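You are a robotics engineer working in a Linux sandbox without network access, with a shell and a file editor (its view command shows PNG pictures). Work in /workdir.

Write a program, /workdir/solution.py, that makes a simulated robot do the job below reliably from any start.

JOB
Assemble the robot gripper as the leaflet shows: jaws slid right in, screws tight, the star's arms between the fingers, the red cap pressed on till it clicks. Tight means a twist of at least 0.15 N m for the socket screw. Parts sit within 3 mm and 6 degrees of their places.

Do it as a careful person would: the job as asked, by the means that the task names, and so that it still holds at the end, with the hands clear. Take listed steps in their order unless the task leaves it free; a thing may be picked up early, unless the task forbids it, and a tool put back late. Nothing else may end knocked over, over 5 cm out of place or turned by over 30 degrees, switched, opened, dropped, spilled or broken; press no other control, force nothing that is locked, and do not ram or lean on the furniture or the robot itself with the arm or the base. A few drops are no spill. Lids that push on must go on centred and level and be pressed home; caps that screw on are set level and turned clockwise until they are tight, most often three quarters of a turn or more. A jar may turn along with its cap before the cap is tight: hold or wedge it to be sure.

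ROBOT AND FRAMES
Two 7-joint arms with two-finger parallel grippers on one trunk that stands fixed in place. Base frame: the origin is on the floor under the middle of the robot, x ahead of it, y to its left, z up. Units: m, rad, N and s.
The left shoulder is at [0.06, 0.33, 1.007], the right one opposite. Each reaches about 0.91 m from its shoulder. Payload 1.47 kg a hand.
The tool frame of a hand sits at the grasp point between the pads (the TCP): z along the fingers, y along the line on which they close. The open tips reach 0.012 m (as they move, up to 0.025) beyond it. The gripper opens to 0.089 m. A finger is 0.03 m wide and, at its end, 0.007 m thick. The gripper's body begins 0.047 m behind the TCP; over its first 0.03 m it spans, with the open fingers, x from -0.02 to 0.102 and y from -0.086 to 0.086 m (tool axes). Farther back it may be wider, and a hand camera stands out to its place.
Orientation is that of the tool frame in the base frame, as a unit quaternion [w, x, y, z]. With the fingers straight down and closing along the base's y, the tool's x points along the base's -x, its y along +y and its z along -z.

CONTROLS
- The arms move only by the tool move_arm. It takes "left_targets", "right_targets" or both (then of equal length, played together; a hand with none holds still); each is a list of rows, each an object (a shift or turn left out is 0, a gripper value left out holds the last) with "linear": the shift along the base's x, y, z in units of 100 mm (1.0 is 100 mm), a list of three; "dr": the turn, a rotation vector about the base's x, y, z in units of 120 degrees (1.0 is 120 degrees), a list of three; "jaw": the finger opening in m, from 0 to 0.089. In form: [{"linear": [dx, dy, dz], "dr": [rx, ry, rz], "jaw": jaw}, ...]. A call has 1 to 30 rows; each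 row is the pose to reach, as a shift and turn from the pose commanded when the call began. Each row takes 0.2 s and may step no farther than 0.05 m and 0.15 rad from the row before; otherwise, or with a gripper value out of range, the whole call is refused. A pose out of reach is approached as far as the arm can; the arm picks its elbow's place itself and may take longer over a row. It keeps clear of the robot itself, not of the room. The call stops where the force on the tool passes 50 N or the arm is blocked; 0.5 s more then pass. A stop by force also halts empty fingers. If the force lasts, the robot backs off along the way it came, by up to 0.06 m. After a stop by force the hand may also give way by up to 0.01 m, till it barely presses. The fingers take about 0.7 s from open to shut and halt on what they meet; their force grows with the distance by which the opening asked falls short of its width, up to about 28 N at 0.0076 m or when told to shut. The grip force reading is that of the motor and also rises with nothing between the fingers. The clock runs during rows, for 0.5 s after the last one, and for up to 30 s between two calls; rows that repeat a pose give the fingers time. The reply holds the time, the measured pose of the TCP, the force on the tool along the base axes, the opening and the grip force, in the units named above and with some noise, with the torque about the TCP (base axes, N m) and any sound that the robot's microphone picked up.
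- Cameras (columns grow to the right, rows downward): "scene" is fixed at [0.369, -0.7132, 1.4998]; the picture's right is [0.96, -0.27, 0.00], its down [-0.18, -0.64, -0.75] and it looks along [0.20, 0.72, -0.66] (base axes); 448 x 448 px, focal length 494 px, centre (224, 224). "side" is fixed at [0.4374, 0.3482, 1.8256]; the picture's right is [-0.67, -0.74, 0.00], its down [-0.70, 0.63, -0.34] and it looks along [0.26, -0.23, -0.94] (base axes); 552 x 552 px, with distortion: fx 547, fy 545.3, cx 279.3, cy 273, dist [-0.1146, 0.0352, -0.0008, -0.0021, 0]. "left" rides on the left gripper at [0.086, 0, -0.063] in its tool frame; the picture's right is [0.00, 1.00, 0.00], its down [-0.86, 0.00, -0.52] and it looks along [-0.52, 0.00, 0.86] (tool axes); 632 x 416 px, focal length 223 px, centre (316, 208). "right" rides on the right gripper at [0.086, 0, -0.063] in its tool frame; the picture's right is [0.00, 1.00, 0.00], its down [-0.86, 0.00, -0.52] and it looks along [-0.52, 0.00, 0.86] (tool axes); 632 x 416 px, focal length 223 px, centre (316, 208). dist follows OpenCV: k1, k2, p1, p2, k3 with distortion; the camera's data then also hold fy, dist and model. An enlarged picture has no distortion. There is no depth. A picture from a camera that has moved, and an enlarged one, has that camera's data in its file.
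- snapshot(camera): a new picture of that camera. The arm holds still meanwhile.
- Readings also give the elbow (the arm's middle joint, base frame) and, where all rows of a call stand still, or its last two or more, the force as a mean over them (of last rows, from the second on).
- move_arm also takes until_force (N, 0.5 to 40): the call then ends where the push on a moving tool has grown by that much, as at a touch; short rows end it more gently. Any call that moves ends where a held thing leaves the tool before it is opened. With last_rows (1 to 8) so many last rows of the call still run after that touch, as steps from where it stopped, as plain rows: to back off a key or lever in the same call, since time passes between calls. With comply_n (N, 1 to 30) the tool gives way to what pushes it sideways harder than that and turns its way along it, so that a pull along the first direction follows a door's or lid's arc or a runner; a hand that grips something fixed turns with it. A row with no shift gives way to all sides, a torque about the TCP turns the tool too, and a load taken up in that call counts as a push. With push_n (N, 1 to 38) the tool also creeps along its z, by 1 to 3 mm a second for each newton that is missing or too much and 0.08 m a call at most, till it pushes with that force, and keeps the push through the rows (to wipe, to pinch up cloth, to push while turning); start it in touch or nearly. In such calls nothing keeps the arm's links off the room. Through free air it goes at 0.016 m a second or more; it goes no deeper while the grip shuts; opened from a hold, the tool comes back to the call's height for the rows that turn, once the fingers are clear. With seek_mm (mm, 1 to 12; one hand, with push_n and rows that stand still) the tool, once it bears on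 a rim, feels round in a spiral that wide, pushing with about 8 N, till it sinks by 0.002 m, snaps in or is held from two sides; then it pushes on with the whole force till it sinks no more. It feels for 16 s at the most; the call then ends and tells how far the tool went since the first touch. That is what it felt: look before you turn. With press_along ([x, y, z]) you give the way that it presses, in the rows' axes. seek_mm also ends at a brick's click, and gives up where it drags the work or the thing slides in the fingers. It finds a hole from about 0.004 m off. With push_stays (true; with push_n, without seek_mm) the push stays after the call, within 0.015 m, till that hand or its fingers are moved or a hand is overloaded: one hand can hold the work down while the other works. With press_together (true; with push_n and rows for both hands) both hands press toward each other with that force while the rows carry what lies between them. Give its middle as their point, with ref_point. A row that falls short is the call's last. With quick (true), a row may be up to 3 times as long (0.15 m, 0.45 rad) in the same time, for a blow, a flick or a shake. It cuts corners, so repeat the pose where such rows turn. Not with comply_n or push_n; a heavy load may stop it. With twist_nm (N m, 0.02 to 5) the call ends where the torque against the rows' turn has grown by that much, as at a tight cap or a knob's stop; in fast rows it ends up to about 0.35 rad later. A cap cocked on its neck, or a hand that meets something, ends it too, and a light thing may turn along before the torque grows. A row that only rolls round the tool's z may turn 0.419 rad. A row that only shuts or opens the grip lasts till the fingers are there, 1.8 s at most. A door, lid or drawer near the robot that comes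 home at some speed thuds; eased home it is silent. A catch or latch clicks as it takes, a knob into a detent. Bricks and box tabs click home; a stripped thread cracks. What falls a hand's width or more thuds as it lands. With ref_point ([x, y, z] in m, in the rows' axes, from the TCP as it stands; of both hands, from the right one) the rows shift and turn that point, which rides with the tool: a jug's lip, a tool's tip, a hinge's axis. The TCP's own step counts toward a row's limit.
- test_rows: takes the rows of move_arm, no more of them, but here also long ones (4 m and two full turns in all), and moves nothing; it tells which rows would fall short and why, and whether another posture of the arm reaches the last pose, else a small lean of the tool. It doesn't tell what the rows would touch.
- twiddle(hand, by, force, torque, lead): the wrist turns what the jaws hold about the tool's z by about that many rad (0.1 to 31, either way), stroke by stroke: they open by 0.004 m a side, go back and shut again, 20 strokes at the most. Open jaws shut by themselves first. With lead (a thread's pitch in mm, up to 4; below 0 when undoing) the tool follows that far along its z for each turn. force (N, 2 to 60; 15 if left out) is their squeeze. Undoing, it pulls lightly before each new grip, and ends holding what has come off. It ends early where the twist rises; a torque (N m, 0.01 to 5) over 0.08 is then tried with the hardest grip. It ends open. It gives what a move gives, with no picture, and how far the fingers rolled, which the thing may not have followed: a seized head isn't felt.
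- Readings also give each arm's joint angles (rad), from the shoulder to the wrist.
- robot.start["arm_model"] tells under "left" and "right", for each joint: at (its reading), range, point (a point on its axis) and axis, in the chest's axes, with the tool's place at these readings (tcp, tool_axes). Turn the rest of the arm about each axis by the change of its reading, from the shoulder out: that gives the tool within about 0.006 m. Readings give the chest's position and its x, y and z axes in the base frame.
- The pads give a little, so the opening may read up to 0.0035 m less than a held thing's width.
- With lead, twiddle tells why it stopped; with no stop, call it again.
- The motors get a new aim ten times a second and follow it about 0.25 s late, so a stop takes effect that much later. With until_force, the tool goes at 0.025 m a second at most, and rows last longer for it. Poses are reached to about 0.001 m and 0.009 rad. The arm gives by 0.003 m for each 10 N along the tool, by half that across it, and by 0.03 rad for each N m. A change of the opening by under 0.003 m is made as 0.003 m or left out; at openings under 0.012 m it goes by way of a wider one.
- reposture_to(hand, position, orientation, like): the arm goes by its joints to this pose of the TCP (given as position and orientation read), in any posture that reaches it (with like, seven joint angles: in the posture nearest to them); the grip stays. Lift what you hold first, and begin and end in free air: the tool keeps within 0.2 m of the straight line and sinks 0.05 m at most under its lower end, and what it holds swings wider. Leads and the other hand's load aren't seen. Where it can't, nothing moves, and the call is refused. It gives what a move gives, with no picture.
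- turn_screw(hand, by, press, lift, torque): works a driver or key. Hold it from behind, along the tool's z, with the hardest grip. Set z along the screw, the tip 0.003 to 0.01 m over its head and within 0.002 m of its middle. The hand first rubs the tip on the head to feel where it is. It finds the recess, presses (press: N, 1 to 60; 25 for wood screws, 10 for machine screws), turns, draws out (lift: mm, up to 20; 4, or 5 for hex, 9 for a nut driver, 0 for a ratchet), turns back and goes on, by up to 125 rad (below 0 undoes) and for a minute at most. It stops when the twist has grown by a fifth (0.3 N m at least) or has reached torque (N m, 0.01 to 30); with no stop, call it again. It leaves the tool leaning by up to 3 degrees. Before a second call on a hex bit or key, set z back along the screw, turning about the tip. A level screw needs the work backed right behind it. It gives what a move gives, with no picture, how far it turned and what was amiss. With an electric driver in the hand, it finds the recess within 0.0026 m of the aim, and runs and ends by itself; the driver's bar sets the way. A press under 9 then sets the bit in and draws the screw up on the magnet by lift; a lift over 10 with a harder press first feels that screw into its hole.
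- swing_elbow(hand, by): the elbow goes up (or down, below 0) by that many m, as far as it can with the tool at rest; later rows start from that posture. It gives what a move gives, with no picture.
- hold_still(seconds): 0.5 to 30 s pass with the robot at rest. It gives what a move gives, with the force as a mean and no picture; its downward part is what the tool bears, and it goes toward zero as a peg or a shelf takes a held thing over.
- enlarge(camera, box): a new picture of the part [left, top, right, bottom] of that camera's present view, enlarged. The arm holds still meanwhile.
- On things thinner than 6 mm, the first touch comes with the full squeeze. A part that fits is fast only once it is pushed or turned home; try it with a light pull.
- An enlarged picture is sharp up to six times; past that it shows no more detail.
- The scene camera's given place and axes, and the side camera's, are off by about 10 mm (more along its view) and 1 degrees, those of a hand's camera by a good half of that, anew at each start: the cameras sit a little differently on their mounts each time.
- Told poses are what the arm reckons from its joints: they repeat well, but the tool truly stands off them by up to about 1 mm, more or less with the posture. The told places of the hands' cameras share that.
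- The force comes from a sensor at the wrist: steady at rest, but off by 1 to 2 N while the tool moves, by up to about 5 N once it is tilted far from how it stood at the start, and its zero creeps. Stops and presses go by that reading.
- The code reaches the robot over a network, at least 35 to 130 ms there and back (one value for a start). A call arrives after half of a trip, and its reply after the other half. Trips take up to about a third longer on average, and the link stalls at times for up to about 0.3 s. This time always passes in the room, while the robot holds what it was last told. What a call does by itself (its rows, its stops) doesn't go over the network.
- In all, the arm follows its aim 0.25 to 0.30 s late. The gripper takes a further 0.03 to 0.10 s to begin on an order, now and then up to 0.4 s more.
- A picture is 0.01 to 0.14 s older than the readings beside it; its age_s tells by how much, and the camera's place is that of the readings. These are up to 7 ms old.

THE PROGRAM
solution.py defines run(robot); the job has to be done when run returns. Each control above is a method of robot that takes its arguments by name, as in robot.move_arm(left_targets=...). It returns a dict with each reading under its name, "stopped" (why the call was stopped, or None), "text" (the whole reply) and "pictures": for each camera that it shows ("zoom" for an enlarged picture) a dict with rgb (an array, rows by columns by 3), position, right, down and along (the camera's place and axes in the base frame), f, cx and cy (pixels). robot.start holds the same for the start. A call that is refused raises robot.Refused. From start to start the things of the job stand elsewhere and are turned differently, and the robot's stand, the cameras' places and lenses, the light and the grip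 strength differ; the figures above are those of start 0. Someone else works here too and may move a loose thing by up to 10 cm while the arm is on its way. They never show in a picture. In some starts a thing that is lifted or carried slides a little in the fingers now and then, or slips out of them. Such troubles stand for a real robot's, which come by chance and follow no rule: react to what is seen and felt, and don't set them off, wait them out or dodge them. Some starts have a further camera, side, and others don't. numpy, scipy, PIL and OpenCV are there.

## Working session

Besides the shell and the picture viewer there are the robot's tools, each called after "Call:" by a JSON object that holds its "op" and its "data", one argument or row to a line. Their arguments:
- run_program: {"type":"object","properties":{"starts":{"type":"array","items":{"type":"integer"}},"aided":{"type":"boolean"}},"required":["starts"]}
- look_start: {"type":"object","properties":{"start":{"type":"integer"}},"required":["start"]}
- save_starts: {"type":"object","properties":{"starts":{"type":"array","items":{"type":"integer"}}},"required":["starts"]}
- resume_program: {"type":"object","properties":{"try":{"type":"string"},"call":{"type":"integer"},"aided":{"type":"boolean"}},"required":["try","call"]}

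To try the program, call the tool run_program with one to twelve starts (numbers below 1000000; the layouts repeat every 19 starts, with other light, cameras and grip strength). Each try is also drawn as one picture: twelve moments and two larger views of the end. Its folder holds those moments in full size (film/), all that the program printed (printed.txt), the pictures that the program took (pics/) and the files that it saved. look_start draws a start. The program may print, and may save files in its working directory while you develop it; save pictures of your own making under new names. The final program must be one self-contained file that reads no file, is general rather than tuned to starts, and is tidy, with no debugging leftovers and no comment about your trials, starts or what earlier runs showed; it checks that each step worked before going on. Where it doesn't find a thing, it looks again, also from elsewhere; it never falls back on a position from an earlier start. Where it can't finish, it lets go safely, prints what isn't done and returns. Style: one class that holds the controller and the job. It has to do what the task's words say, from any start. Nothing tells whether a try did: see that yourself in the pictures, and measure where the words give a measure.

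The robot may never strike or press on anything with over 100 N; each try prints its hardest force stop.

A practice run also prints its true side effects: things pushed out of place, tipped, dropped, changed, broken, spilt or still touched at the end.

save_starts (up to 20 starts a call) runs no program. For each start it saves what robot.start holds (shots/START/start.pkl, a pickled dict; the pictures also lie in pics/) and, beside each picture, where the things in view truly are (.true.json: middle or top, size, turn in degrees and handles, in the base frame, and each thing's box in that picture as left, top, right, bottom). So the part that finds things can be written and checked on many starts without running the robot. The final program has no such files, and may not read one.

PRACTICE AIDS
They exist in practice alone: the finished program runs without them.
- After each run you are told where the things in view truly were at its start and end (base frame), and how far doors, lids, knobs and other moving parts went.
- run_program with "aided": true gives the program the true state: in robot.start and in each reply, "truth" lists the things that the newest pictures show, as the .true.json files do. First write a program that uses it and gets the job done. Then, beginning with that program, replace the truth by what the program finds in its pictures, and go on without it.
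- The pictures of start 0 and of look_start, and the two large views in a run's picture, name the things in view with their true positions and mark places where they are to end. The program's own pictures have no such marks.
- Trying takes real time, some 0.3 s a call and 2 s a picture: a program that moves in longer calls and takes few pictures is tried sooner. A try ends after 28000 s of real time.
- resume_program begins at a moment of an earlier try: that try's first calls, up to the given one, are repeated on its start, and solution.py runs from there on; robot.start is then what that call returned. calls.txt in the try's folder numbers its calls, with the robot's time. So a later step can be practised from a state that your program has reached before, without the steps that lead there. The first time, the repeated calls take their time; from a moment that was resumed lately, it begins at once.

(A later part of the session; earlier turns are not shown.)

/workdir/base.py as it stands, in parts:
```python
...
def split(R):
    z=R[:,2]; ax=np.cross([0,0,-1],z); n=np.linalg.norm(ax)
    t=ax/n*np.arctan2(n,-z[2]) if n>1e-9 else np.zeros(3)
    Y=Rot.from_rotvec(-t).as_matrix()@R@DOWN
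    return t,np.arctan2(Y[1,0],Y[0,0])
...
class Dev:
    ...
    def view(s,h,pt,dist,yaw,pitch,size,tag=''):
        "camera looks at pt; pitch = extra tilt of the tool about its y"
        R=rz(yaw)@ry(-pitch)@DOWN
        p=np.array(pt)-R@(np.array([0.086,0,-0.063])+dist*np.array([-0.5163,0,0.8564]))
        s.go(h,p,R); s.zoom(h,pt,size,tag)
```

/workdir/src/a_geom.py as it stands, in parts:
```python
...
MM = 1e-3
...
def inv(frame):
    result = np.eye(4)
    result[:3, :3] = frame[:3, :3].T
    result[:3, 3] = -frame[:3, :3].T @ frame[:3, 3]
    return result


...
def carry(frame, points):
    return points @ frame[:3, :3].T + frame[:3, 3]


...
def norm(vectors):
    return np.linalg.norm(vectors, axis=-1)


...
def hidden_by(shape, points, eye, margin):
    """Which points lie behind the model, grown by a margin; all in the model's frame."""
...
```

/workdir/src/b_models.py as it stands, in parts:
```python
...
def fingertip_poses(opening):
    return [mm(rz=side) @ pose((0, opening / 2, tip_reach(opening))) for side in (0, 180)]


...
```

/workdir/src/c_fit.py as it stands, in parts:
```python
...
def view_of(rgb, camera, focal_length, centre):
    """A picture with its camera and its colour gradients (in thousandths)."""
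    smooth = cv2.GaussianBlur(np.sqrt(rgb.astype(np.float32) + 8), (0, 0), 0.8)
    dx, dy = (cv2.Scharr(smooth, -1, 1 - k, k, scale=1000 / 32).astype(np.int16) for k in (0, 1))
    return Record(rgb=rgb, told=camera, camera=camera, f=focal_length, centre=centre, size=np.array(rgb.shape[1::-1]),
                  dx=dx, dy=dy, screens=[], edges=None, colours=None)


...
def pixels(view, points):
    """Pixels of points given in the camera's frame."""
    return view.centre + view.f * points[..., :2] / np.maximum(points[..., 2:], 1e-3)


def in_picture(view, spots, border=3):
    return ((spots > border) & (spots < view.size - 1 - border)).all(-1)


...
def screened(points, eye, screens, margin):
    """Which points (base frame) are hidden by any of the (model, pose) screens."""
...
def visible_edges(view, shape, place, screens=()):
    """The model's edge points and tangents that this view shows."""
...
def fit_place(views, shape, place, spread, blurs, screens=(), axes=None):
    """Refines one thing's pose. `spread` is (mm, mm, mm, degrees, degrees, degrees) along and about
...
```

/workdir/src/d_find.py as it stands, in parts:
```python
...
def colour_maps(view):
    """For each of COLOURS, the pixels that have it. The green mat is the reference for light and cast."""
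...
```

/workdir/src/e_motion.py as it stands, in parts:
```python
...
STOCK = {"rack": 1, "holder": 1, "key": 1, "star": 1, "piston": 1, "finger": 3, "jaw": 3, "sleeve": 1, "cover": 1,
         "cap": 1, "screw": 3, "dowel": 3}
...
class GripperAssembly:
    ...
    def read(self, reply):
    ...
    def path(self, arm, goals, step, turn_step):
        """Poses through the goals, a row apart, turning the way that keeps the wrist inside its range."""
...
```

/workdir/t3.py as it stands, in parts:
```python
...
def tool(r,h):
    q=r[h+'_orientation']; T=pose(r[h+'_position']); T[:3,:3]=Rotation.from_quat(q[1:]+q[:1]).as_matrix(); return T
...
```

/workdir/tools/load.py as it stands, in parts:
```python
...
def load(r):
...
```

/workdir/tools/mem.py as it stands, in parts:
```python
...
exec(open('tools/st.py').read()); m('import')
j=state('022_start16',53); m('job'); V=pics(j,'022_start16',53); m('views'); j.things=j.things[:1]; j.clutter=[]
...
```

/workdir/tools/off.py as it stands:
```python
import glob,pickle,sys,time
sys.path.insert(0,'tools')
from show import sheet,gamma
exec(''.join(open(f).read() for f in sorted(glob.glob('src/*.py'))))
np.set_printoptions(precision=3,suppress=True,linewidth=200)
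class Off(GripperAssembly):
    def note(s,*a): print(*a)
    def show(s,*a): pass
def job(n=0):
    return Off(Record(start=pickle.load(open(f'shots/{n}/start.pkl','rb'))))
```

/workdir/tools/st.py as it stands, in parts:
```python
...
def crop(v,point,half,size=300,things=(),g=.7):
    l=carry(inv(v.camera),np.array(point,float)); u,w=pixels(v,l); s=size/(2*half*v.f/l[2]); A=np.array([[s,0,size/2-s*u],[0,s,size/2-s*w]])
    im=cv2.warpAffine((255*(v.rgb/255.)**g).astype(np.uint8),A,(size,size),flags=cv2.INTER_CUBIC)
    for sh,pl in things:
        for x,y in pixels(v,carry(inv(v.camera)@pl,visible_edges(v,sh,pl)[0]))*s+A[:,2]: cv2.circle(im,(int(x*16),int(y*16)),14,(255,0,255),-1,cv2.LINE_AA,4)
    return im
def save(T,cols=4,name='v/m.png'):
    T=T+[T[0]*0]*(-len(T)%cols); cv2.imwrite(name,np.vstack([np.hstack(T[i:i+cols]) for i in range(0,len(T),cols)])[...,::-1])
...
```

```bash
cd /workdir && sed -n 1,60p src/c_fit.py; cat >> tools/st.py <<'E'
def logged(run):
    out=[]
    with open(f'runs/{run}/views.pkl','rb') as f:
        while True:
            try: out.append(pickle.load(f))
            except (EOFError,pickle.UnpicklingError): return out
def as_view(j,r):
    v=view_of(cv2.imdecode(r['png'],1),r['camera'],r['f'],r['centre']); v.tool,v.opening=r['tool'],r['opening']
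    v.screens=[(j.models['fingertip'],v.tool@p) for p in fingertip_poses(v.opening)]; return v
def inspections(run):
    L=logged(run); ns={int(l.split()[1][1:]) for l in open(f'runs/{run}/out.txt') if ' inspect ' in l}
    return [[r for r in L if r['n']==n][:2] for n in sorted(ns)]
E
cat > t1.py <<'E'
exec(open('tools/st.py').read())
j=job(); T=[]
for pair in inspections('023_start3'):
    r=pair[0]
    if r['kind']!=['dowel'] or r['n']>430: continue
    V=[as_view(j,x) for x in pair]; sh=j.models['dowel']; others=[(j.models[k],p) for k,p,f in r['things'] if k!='dowel']
    m=fit_place(V,sh,r['place'],(.1,.1,.1,0,0,0),(.3,),others)[1]
    if m<0.3: continue
    for v in V:
        im=crop(v,carry(r['place'],sh.middle),0.02,160,[(sh,r['place'])]); cv2.putText(im,f"{r['n']} {m:.2f}",(2,12),0,.45,(255,255,0),1); T.append(im)
save(T,8)
E
python3 t1.py
```

```text
# ---------------------------------------------------------------- fitting models to pictures

def view_of(rgb, camera, focal_length, centre):
    """A picture with its camera and its colour gradients (in thousandths)."""
    smooth = cv2.GaussianBlur(np.sqrt(rgb.astype(np.float32) + 8), (0, 0), 0.8)
    dx, dy = (cv2.Scharr(smooth, -1, 1 - k, k, scale=1000 / 32).astype(np.int16) for k in (0, 1))
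    return Record(rgb=rgb, told=camera, camera=camera, f=focal_length, centre=centre, size=np.array(rgb.shape[1::-1]),
                  dx=dx, dy=dy, screens=[], edges=None, colours=None)


def make_view(picture):
    told = np.eye(4)
    left, _, right = np.linalg.svd(np.array([picture["right"], picture["down"], picture["along"]]).T)
    told[:3, :3], told[:3, 3] = left @ right, picture["position"]
    return view_of(np.ascontiguousarray(picture["rgb"]), told, picture["f"],
                   np.array([picture["cx"], picture["cy"]]) - 0.5)


def pixels(view, points):
    """Pixels of points given in the camera's frame."""
    return view.centre + view.f * points[..., :2] / np.maximum(points[..., 2:], 1e-3)


def in_picture(view, spots, border=3):
    return ((spots > border) & (spots < view.size - 1 - border)).all(-1)


def sample(image, spots):
    spots = spots.astype(np.float32)
    return cv2.remap(image, spots, None, cv2.INTER_LINEAR, borderMode=cv2.BORDER_REPLICATE).astype(np.float32)


def screened(points, eye, screens, margin):
    """Which points (base frame) are hidden by any of the (model, pose) screens."""
    hidden = np.zeros(len(points), bool)
    rays = points - eye
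    for shape, place in screens:
        middle = carry(place, shape.middle) - eye
        share = np.clip(rays @ middle / (rays * rays).sum(1), 0, 1)
        near = np.flatnonzero((norm(rays * share[:, None] - middle) < shape.radius + 2 * MM) & ~hidden)
        if len(near):
            back = inv(place)
            hidden[near] = hidden_by(shape, carry(back, points[near]), carry(back, eye), margin)
    return hidden


def visible_edges(view, shape, place, screens=()):
    """The model's edge points and tangents that this view shows."""
    eye = carry(inv(place), view.camera[:3, 3])
    points, tangents = edges_from(shape, eye)
    shown = in_picture(view, pixels(view, carry(inv(view.camera) @ place, points)))
    points, tangents = points[shown], tangents[shown]
    shown = ~hidden_by(shape, points, eye, -0.25 * MM)
    points, tangents = points[shown], tangents[shown]
    fingers = [screen for screen in view.screens if screen[1] is not place]
    shown = ~screened(carry(place, points), view.camera[:3, 3], screens, -0.2 * MM)
    shown &= ~screened(carry(place, points), view.camera[:3, 3], fingers, 0.7 * MM)
    return points[shown], tangents[shown]
```

View /workdir/v/m.png

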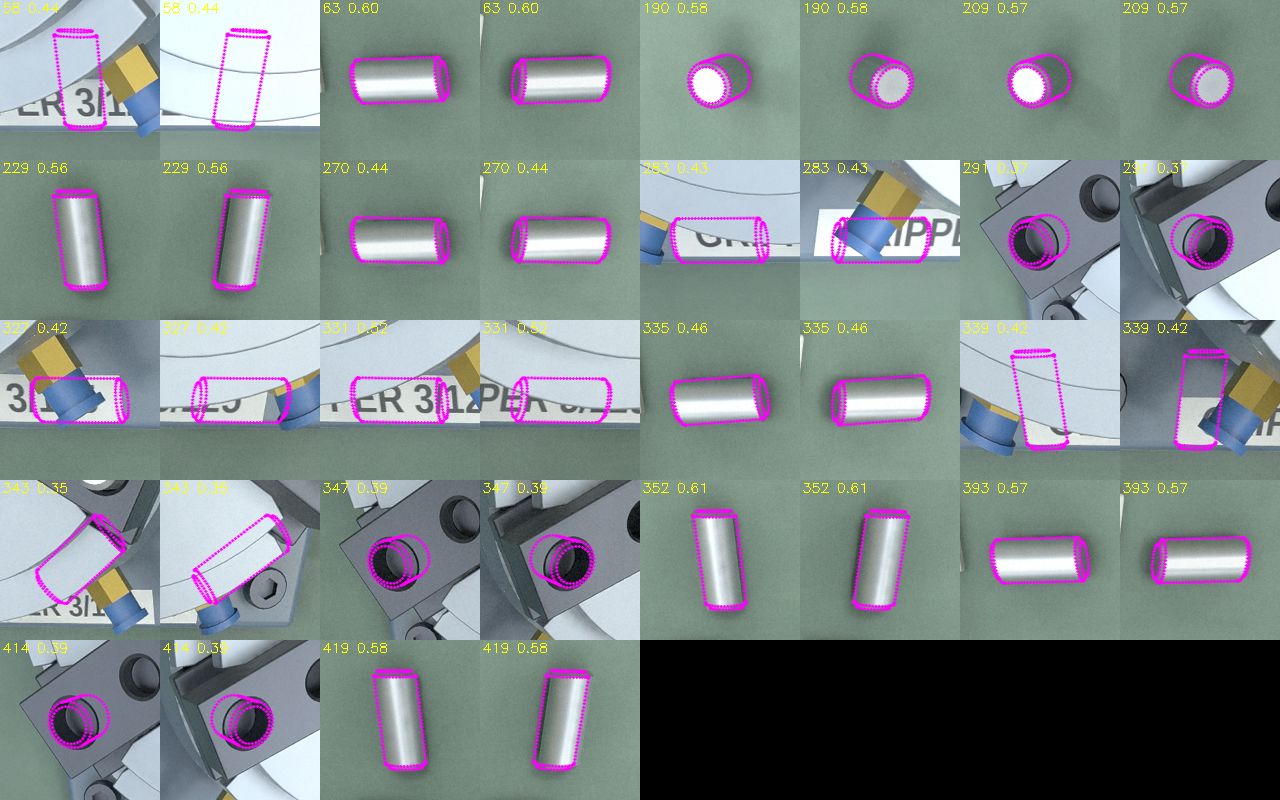

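```bash
cd /workdir && cat > t1.py <<'E'
exec(open('tools/st.py').read())
def blemish(view, shape, place, screens):
    eye = carry(inv(place), view.camera[:3, 3])
    skin = carry(place, shape.skin[~hidden_by(shape, shape.skin, eye, -0.25 * MM)])
    skin = skin[~screened(skin, view.camera[:3, 3], screens + view.screens, 0)]
    spots = pixels(view, carry(inv(view.camera), skin))
    edges = pixels(view, carry(inv(view.camera) @ place, visible_edges(view, shape, place)[0]))
    size = MM * view.f / carry(inv(view.camera) @ place, shape.middle)[2]
    spots = spots[in_picture(view, spots) & (norm(spots[:, None] - edges).min(1, initial=99) > 1.8 * size)].astype(int)
    grey = np.sqrt(view.rgb.mean(2) + 8)
    detail = ndimage.maximum_filter(abs(ndimage.gaussian_laplace(grey, 1.2)), int(1.2 * size) + 1)
    d=detail[spots[:, 1], spots[:, 0]]
    return [(d>t).sum()/(len(d)+3) for t in (.15,.25,.4)]+[len(d)]
j=job(); R=[]
for run in sorted(glob.glob('runs/02[23]_*')):
  if not os.path.exists(run+'/views.pkl'): continue
  for pair in inspections(run[5:]):
    if len(pair)<2: continue
    r=pair[0]; k=r['kind'][0]
    V=[as_view(j,x) for x in pair]; sh=j.models[k]; others=[(j.models[q],p) for q,p,f in r['things'] if q!=k or norm(carry(p-r['place'],sh.middle))>0.012]
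    m=fit_place(V,sh,r['place'],(.1,.1,.1,0,0,0),(.3,),others)[1]
    if m<0.27: continue
    b=np.mean([blemish(v,sh,r['place'],others) for v in V],0)
    R.append((k,run[5:],r['n'],m,b,crop(V[0],carry(r['place'],sh.middle),max(0.02,sh.radius*1.1),128,[(sh,r['place'])])))
pickle.dump(R,open('/tmp/R.pkl','wb'))
for k in STOCK:
    a=np.array([[r[3],*r[4]] for r in R if r[0]==k and r[3]>0.6])
    if len(a): print(k,len(a),np.median(a,0).round(2),a.max(0).round(2))
T=[]
for k,run,n,m,b,im in sorted([r for r in R if r[3]-0.5*r[4][1]<0.52],key=lambda r:r[3]-0.5*r[4][1]):
    cv2.putText(im,f"{m:.2f} {b[0]:.2f} {b[1]:.2f}",(2,12),0,.42,(255,255,0),1); T.append(im)
print(len(T)); save(T[-80:],10)
E
python3 t1.py
```

```text
key 1 [  0.6    0.06   0.04   0.02 330.5 ] [  0.6    0.06   0.04   0.02 330.5 ]
star 4 [  0.72   0.09   0.07   0.04 146.5 ] [  0.73   0.12   0.08   0.05 147.  ]
finger 29 [  0.66   0.16   0.09   0.03 132.5 ] [  0.74   0.27   0.22   0.19 233.  ]
jaw 38 [  0.7    0.01   0.     0.   111.5 ] [  0.74   0.36   0.07   0.04 115.5 ]
sleeve 8 [ 0.64  0.01  0.    0.   68.5 ] [ 0.75  0.04  0.01  0.   71.5 ]
cover 5 [ 0.63  0.2   0.12  0.04 66.  ] [ 0.64  0.23  0.16  0.05 66.5 ]
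cap 2 [ 0.81  0.    0.    0.   17.  ] [ 0.86  0.    0.    0.   17.  ]
screw 65 [0.78 0.06 0.   0.   5.  ] [0.84 0.36 0.29 0.29 5.  ]
dowel 11 [ 0.62  0.    0.    0.   19.5 ] [ 0.7   0.4   0.4   0.38 46.  ]
68
```

View /workdir/v/m.png

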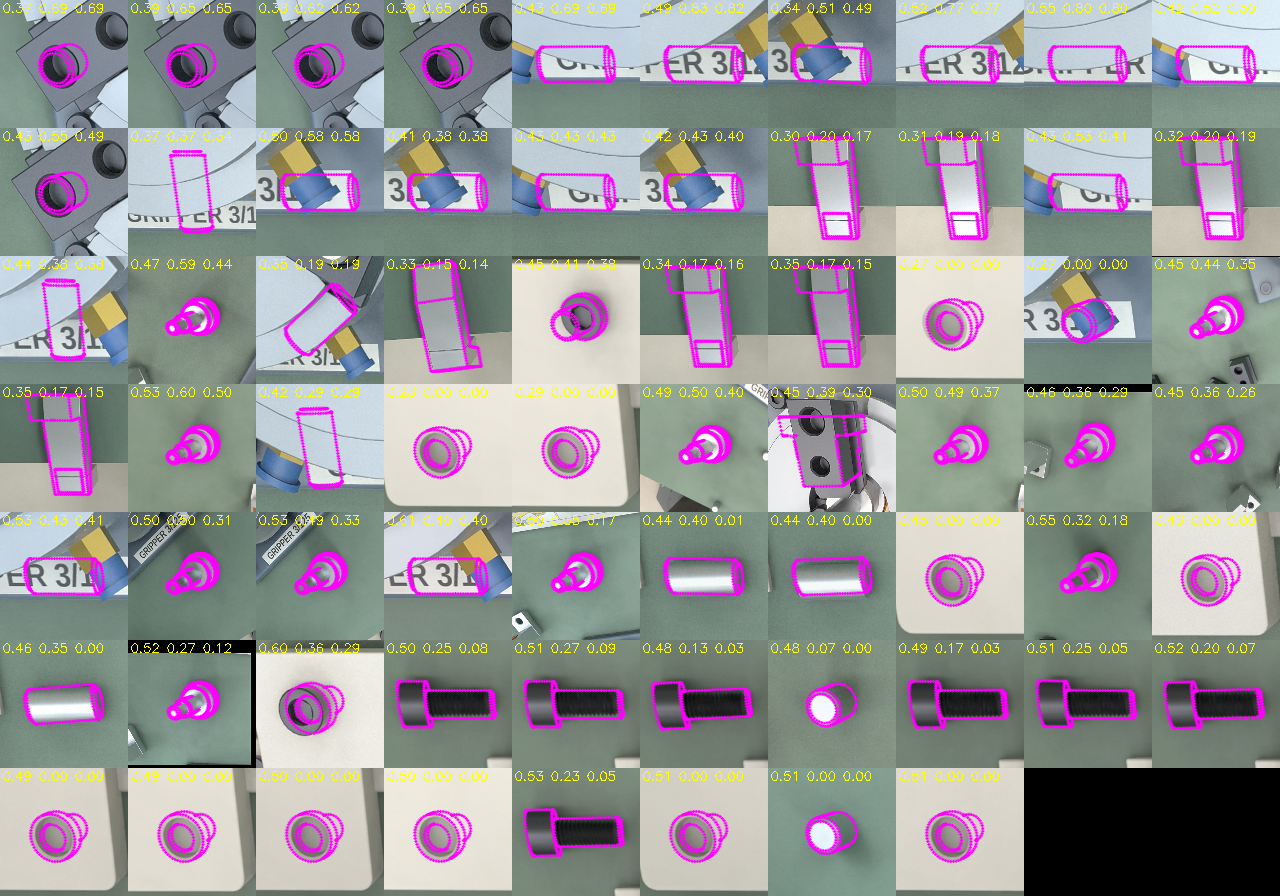

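```bash
cd /workdir && grep "found screw" runs/023_start6/out.txt | head -9 | cut -c1-80; cat > t2.py <<'E'
exec(open('tools/st.py').read())
j=job()
for run in ('023_start6','023_start3'):
  for pair in inspections(run)[:24]:
    r=pair[0]; rgb=cv2.imdecode(r['png'],1).astype(float)+6; green = (rgb[..., 1] > 1.08 * rgb[..., 0]) & (rgb[..., 1] > 1.05 * rgb[..., 2])
    v=as_view(j,r); sh=j.models[r['kind'][0]]; pl=r['place']; others=[(j.models[q],p) for q,p,f in r['things'] if q!=r['kind'][0]]
    skin = carry(pl, sh.skin[~hidden_by(sh, sh.skin, carry(inv(pl), v.camera[:3, 3]), -0.25 * MM)]); skin = skin[~screened(skin, v.camera[:3, 3], others + v.screens, 0)]
    s=pixels(v, carry(inv(v.camera), skin)); s=s[in_picture(v,s)].astype(int)
    m=fit_place([as_view(j,x) for x in pair],sh,pl,(.1,.1,.1,0,0,0),(.3,),others)[1]
    if m>0.3: print(r['n'],r['kind'][0],pl[:3,3].round(3),'m %.2f'%m,round(green.mean(),2),np.median(rgb[green],0) if green.any() else '',colour_maps(v)[s[:,1],s[:,0]].mean(0).round(1))
E
python3 t2.py
```

```text
145s #58 found screw 0.58 0.53 [0.521 -0.276 0.744] 0.13
151s #62 found screw 0.57 0.80 [0.515 -0.344 0.743] 1.00
157s #66 found screw 0.56 0.78 [0.515 -0.385 0.743] 1.00
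162s #70 found screw 0.45 0.49 [0.475 -0.304 0.734] 1.00
168s #74 found screw 0.42 0.50 [0.475 -0.385 0.735] 1.00
174s #78 found screw 0.40 0.49 [0.475 -0.344 0.734] 1.00
471s #220 found screw 0.57 0.48 [0.521 -0.276 0.743] 0.13
477s #224 found screw 0.56 0.79 [0.515 -0.345 0.744] 1.00
483s #228 found screw 0.55 0.80 [0.515 -0.385 0.744] 1.00
58 screw [ 0.521 -0.276  0.744] m 0.53 0.8 [ 93. 110.  93.] [1.  0.5 0.  0.6 0.  0.  0. ]
62 screw [ 0.515 -0.344  0.743] m 0.80 0.22 [73. 83. 71.] [1.  1.  0.6 0.9 0.  0.  0. ]
66 screw [ 0.515 -0.385  0.743] m 0.78 0.35 [83. 96. 83.] [1.  1.  0.6 0.9 0.  0.  0. ]
74 screw [ 0.475 -0.385  0.735] m 0.50 0.36 [77. 89. 76.] [1.  1.  0.8 0.2 0.  0.1 0. ]
83 sleeve [0.741 0.01  0.74 ] m 0.54 0.79 [ 94. 122. 107.] [1.  1.  0.  0.  0.  0.9 0.2]
103 piston [ 0.469 -0.053  0.741] m 0.49 0.67 [120. 141. 120.] [1.  0.8 0.7 0.5 0.  0.1 0. ]
124 jaw [0.514 0.087 0.739] m 0.70 0.85 [112. 132. 113.] [1.  0.7 0.  0.8 0.  0.  0. ]
143 jaw [0.441 0.087 0.739] m 0.65 0.9 [117. 138. 118.] [1.  0.5 0.  0.5 0.  0.  0. ]
162 jaw [0.538 0.229 0.739] m 0.66 0.94 [126. 148. 126.] [1.  0.6 0.  0.7 0.  0.  0. ]
181 cover [ 0.733 -0.196  0.74 ] m 0.57 0.84 [106. 126. 106.] [1.  1.  0.  0.1 1.  0.  0. ]
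220 screw [ 0.521 -0.276  0.743] m 0.48 0.79 [ 87. 103.  88.] [1.  0.6 0.  0.6 0.  0.  0. ]
224 screw [ 0.515 -0.345  0.744] m 0.78 0.26 [77. 89. 76.] [1.  1.  0.6 0.8 0.  0.  0. ]
228 screw [ 0.515 -0.385  0.744] m 0.80 0.4 [72. 83. 71.] [1.  1.  0.6 0.8 0.  0.  0. ]
248 screw [ 0.475 -0.305  0.735] m 0.51 0.46 [78. 90. 78.] [1.  1.  0.8 0.2 0.  0.1 0. ]
252 cover [ 0.668 -0.213  0.741] m 0.57 0.72 [111. 131. 111.] [1.  1.  0.  0.1 0.9 0.  0. ]
272 dowel [ 0.692 -0.507  0.74 ] m 0.58 0.99 [108. 126. 107.] [1.  0.2 0.2 0.1 0.  0.1 0. ]
292 dowel [ 0.491 -0.117  0.74 ] m 0.51 0.87 [102. 133. 118.] [1.  0.3 0.2 0.1 0.  0.1 0. ]
312 dowel [ 0.394 -0.09   0.74 ] m 0.53 0.63 [120. 141. 120.] [1.  0.2 0.2 0.1 0.  0.1 0. ]
332 finger [0.689 0.204 0.739] m 0.66 0.96 [107. 139. 124.] [1.  0.4 0.3 0.1 0.  0.2 0. ]
58 dowel [ 0.438 -0.014  0.757] m 0.44 0.32 [ 96. 120. 109.] [1.  1.  0.7 0.3 0.  0.3 0. ]
63 dowel [ 0.39  -0.329  0.745] m 0.60 0.76 [ 98. 122. 107.] [1.  0.5 0.4 0.2 0.  0.2 0. ]
68 sleeve [0.395 0.439 0.74 ] m 0.64 0.92 [106. 136. 123.] [1.  1.  0.  0.2 0.  0.9 0.1]
93 piston [0.676 0.041 0.74 ] m 0.50 0.77 [ 98. 123. 110.] [1.  0.8 0.7 0.5 0.  0.1 0. ]
112 jaw [0.371 0.306 0.74 ] m 0.74 0.84 [ 96. 122. 110.] [1.  0.6 0.  0.7 0.  0.  0. ]
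132 jaw [0.395 0.223 0.741] m 0.69 0.9 [ 88. 110.  97.] [1.  0.8 0.  0.8 0.  0.  0. ]
151 jaw [0.37  0.156 0.741] m 0.70 0.86 [ 87. 109.  95.] [1.  0.6 0.  0.7 0.  0.  0. ]
170 cover [0.357 0.082 0.74 ] m 0.63 0.79 [102. 128. 113.] [1.  1.  0.  0.1 0.9 0.  0. ]
190 dowel [ 0.529 -0.265  0.74 ] m 0.58 0.99 [120. 150. 131.] [1.  0.2 0.2 0.1 0.  0.  0. ]
209 dowel [0.375 0.02  0.739] m 0.57 0.99 [ 99. 125. 109.] [1.  0.3 0.2 0.1 0.  0.1 0. ]
229 dowel [ 0.39  -0.329  0.742] m 0.56 0.94 [ 93. 117. 101.] [1.  0.5 0.4 0.3 0.  0.  0. ]
270 dowel [ 0.391 -0.328  0.745] m 0.44 0.74 [ 95. 119. 104.] [1.  0.6 0.5 0.3 0.  0.2 0. ]
283 dowel [0.443 0.036 0.76 ] m 0.43 0.47 [ 93. 118. 106.] [1.  1.  0.6 0.2 0.  0.5 0. ]
291 dowel [0.485 0.045 0.82 ] m 0.37 0.53 [104. 133. 120.] [1. 1. 0. 1. 0. 0. 0.]
327 dowel [ 0.444 -0.02   0.759] m 0.42 0.42 [ 92. 115. 101.] [1.  1.  0.9 0.3 0.  0.6 0. ]
331 dowel [0.444 0.002 0.758] m 0.52 0.4 [ 90. 113. 100.] [1.  1.  0.9 0.1 0.  0.6 0. ]
335 dowel [ 0.392 -0.35   0.745] m 0.46 0.74 [101. 127. 111.] [1.  0.6 0.4 0.3 0.  0.2 0. ]
339 dowel [0.46  0.035 0.753] m 0.42 0.39 [ 93. 117. 103.] [1.  1.  0.7 0.2 0.  0.5 0. ]
343 dowel [ 0.471 -0.042  0.815] m 0.35 0.33 [ 91. 115. 101.] [1.  1.  0.8 0.2 0.  0.  0. ]
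347 dowel [0.485 0.046 0.82 ] m 0.39 0.52 [ 87. 110.  96.] [1. 1. 0. 1. 0. 0. 0.]
352 dowel [ 0.39  -0.351  0.744] m 0.61 0.94 [103. 129. 112.] [1.  0.5 0.4 0.3 0.  0.1 0. ]
```

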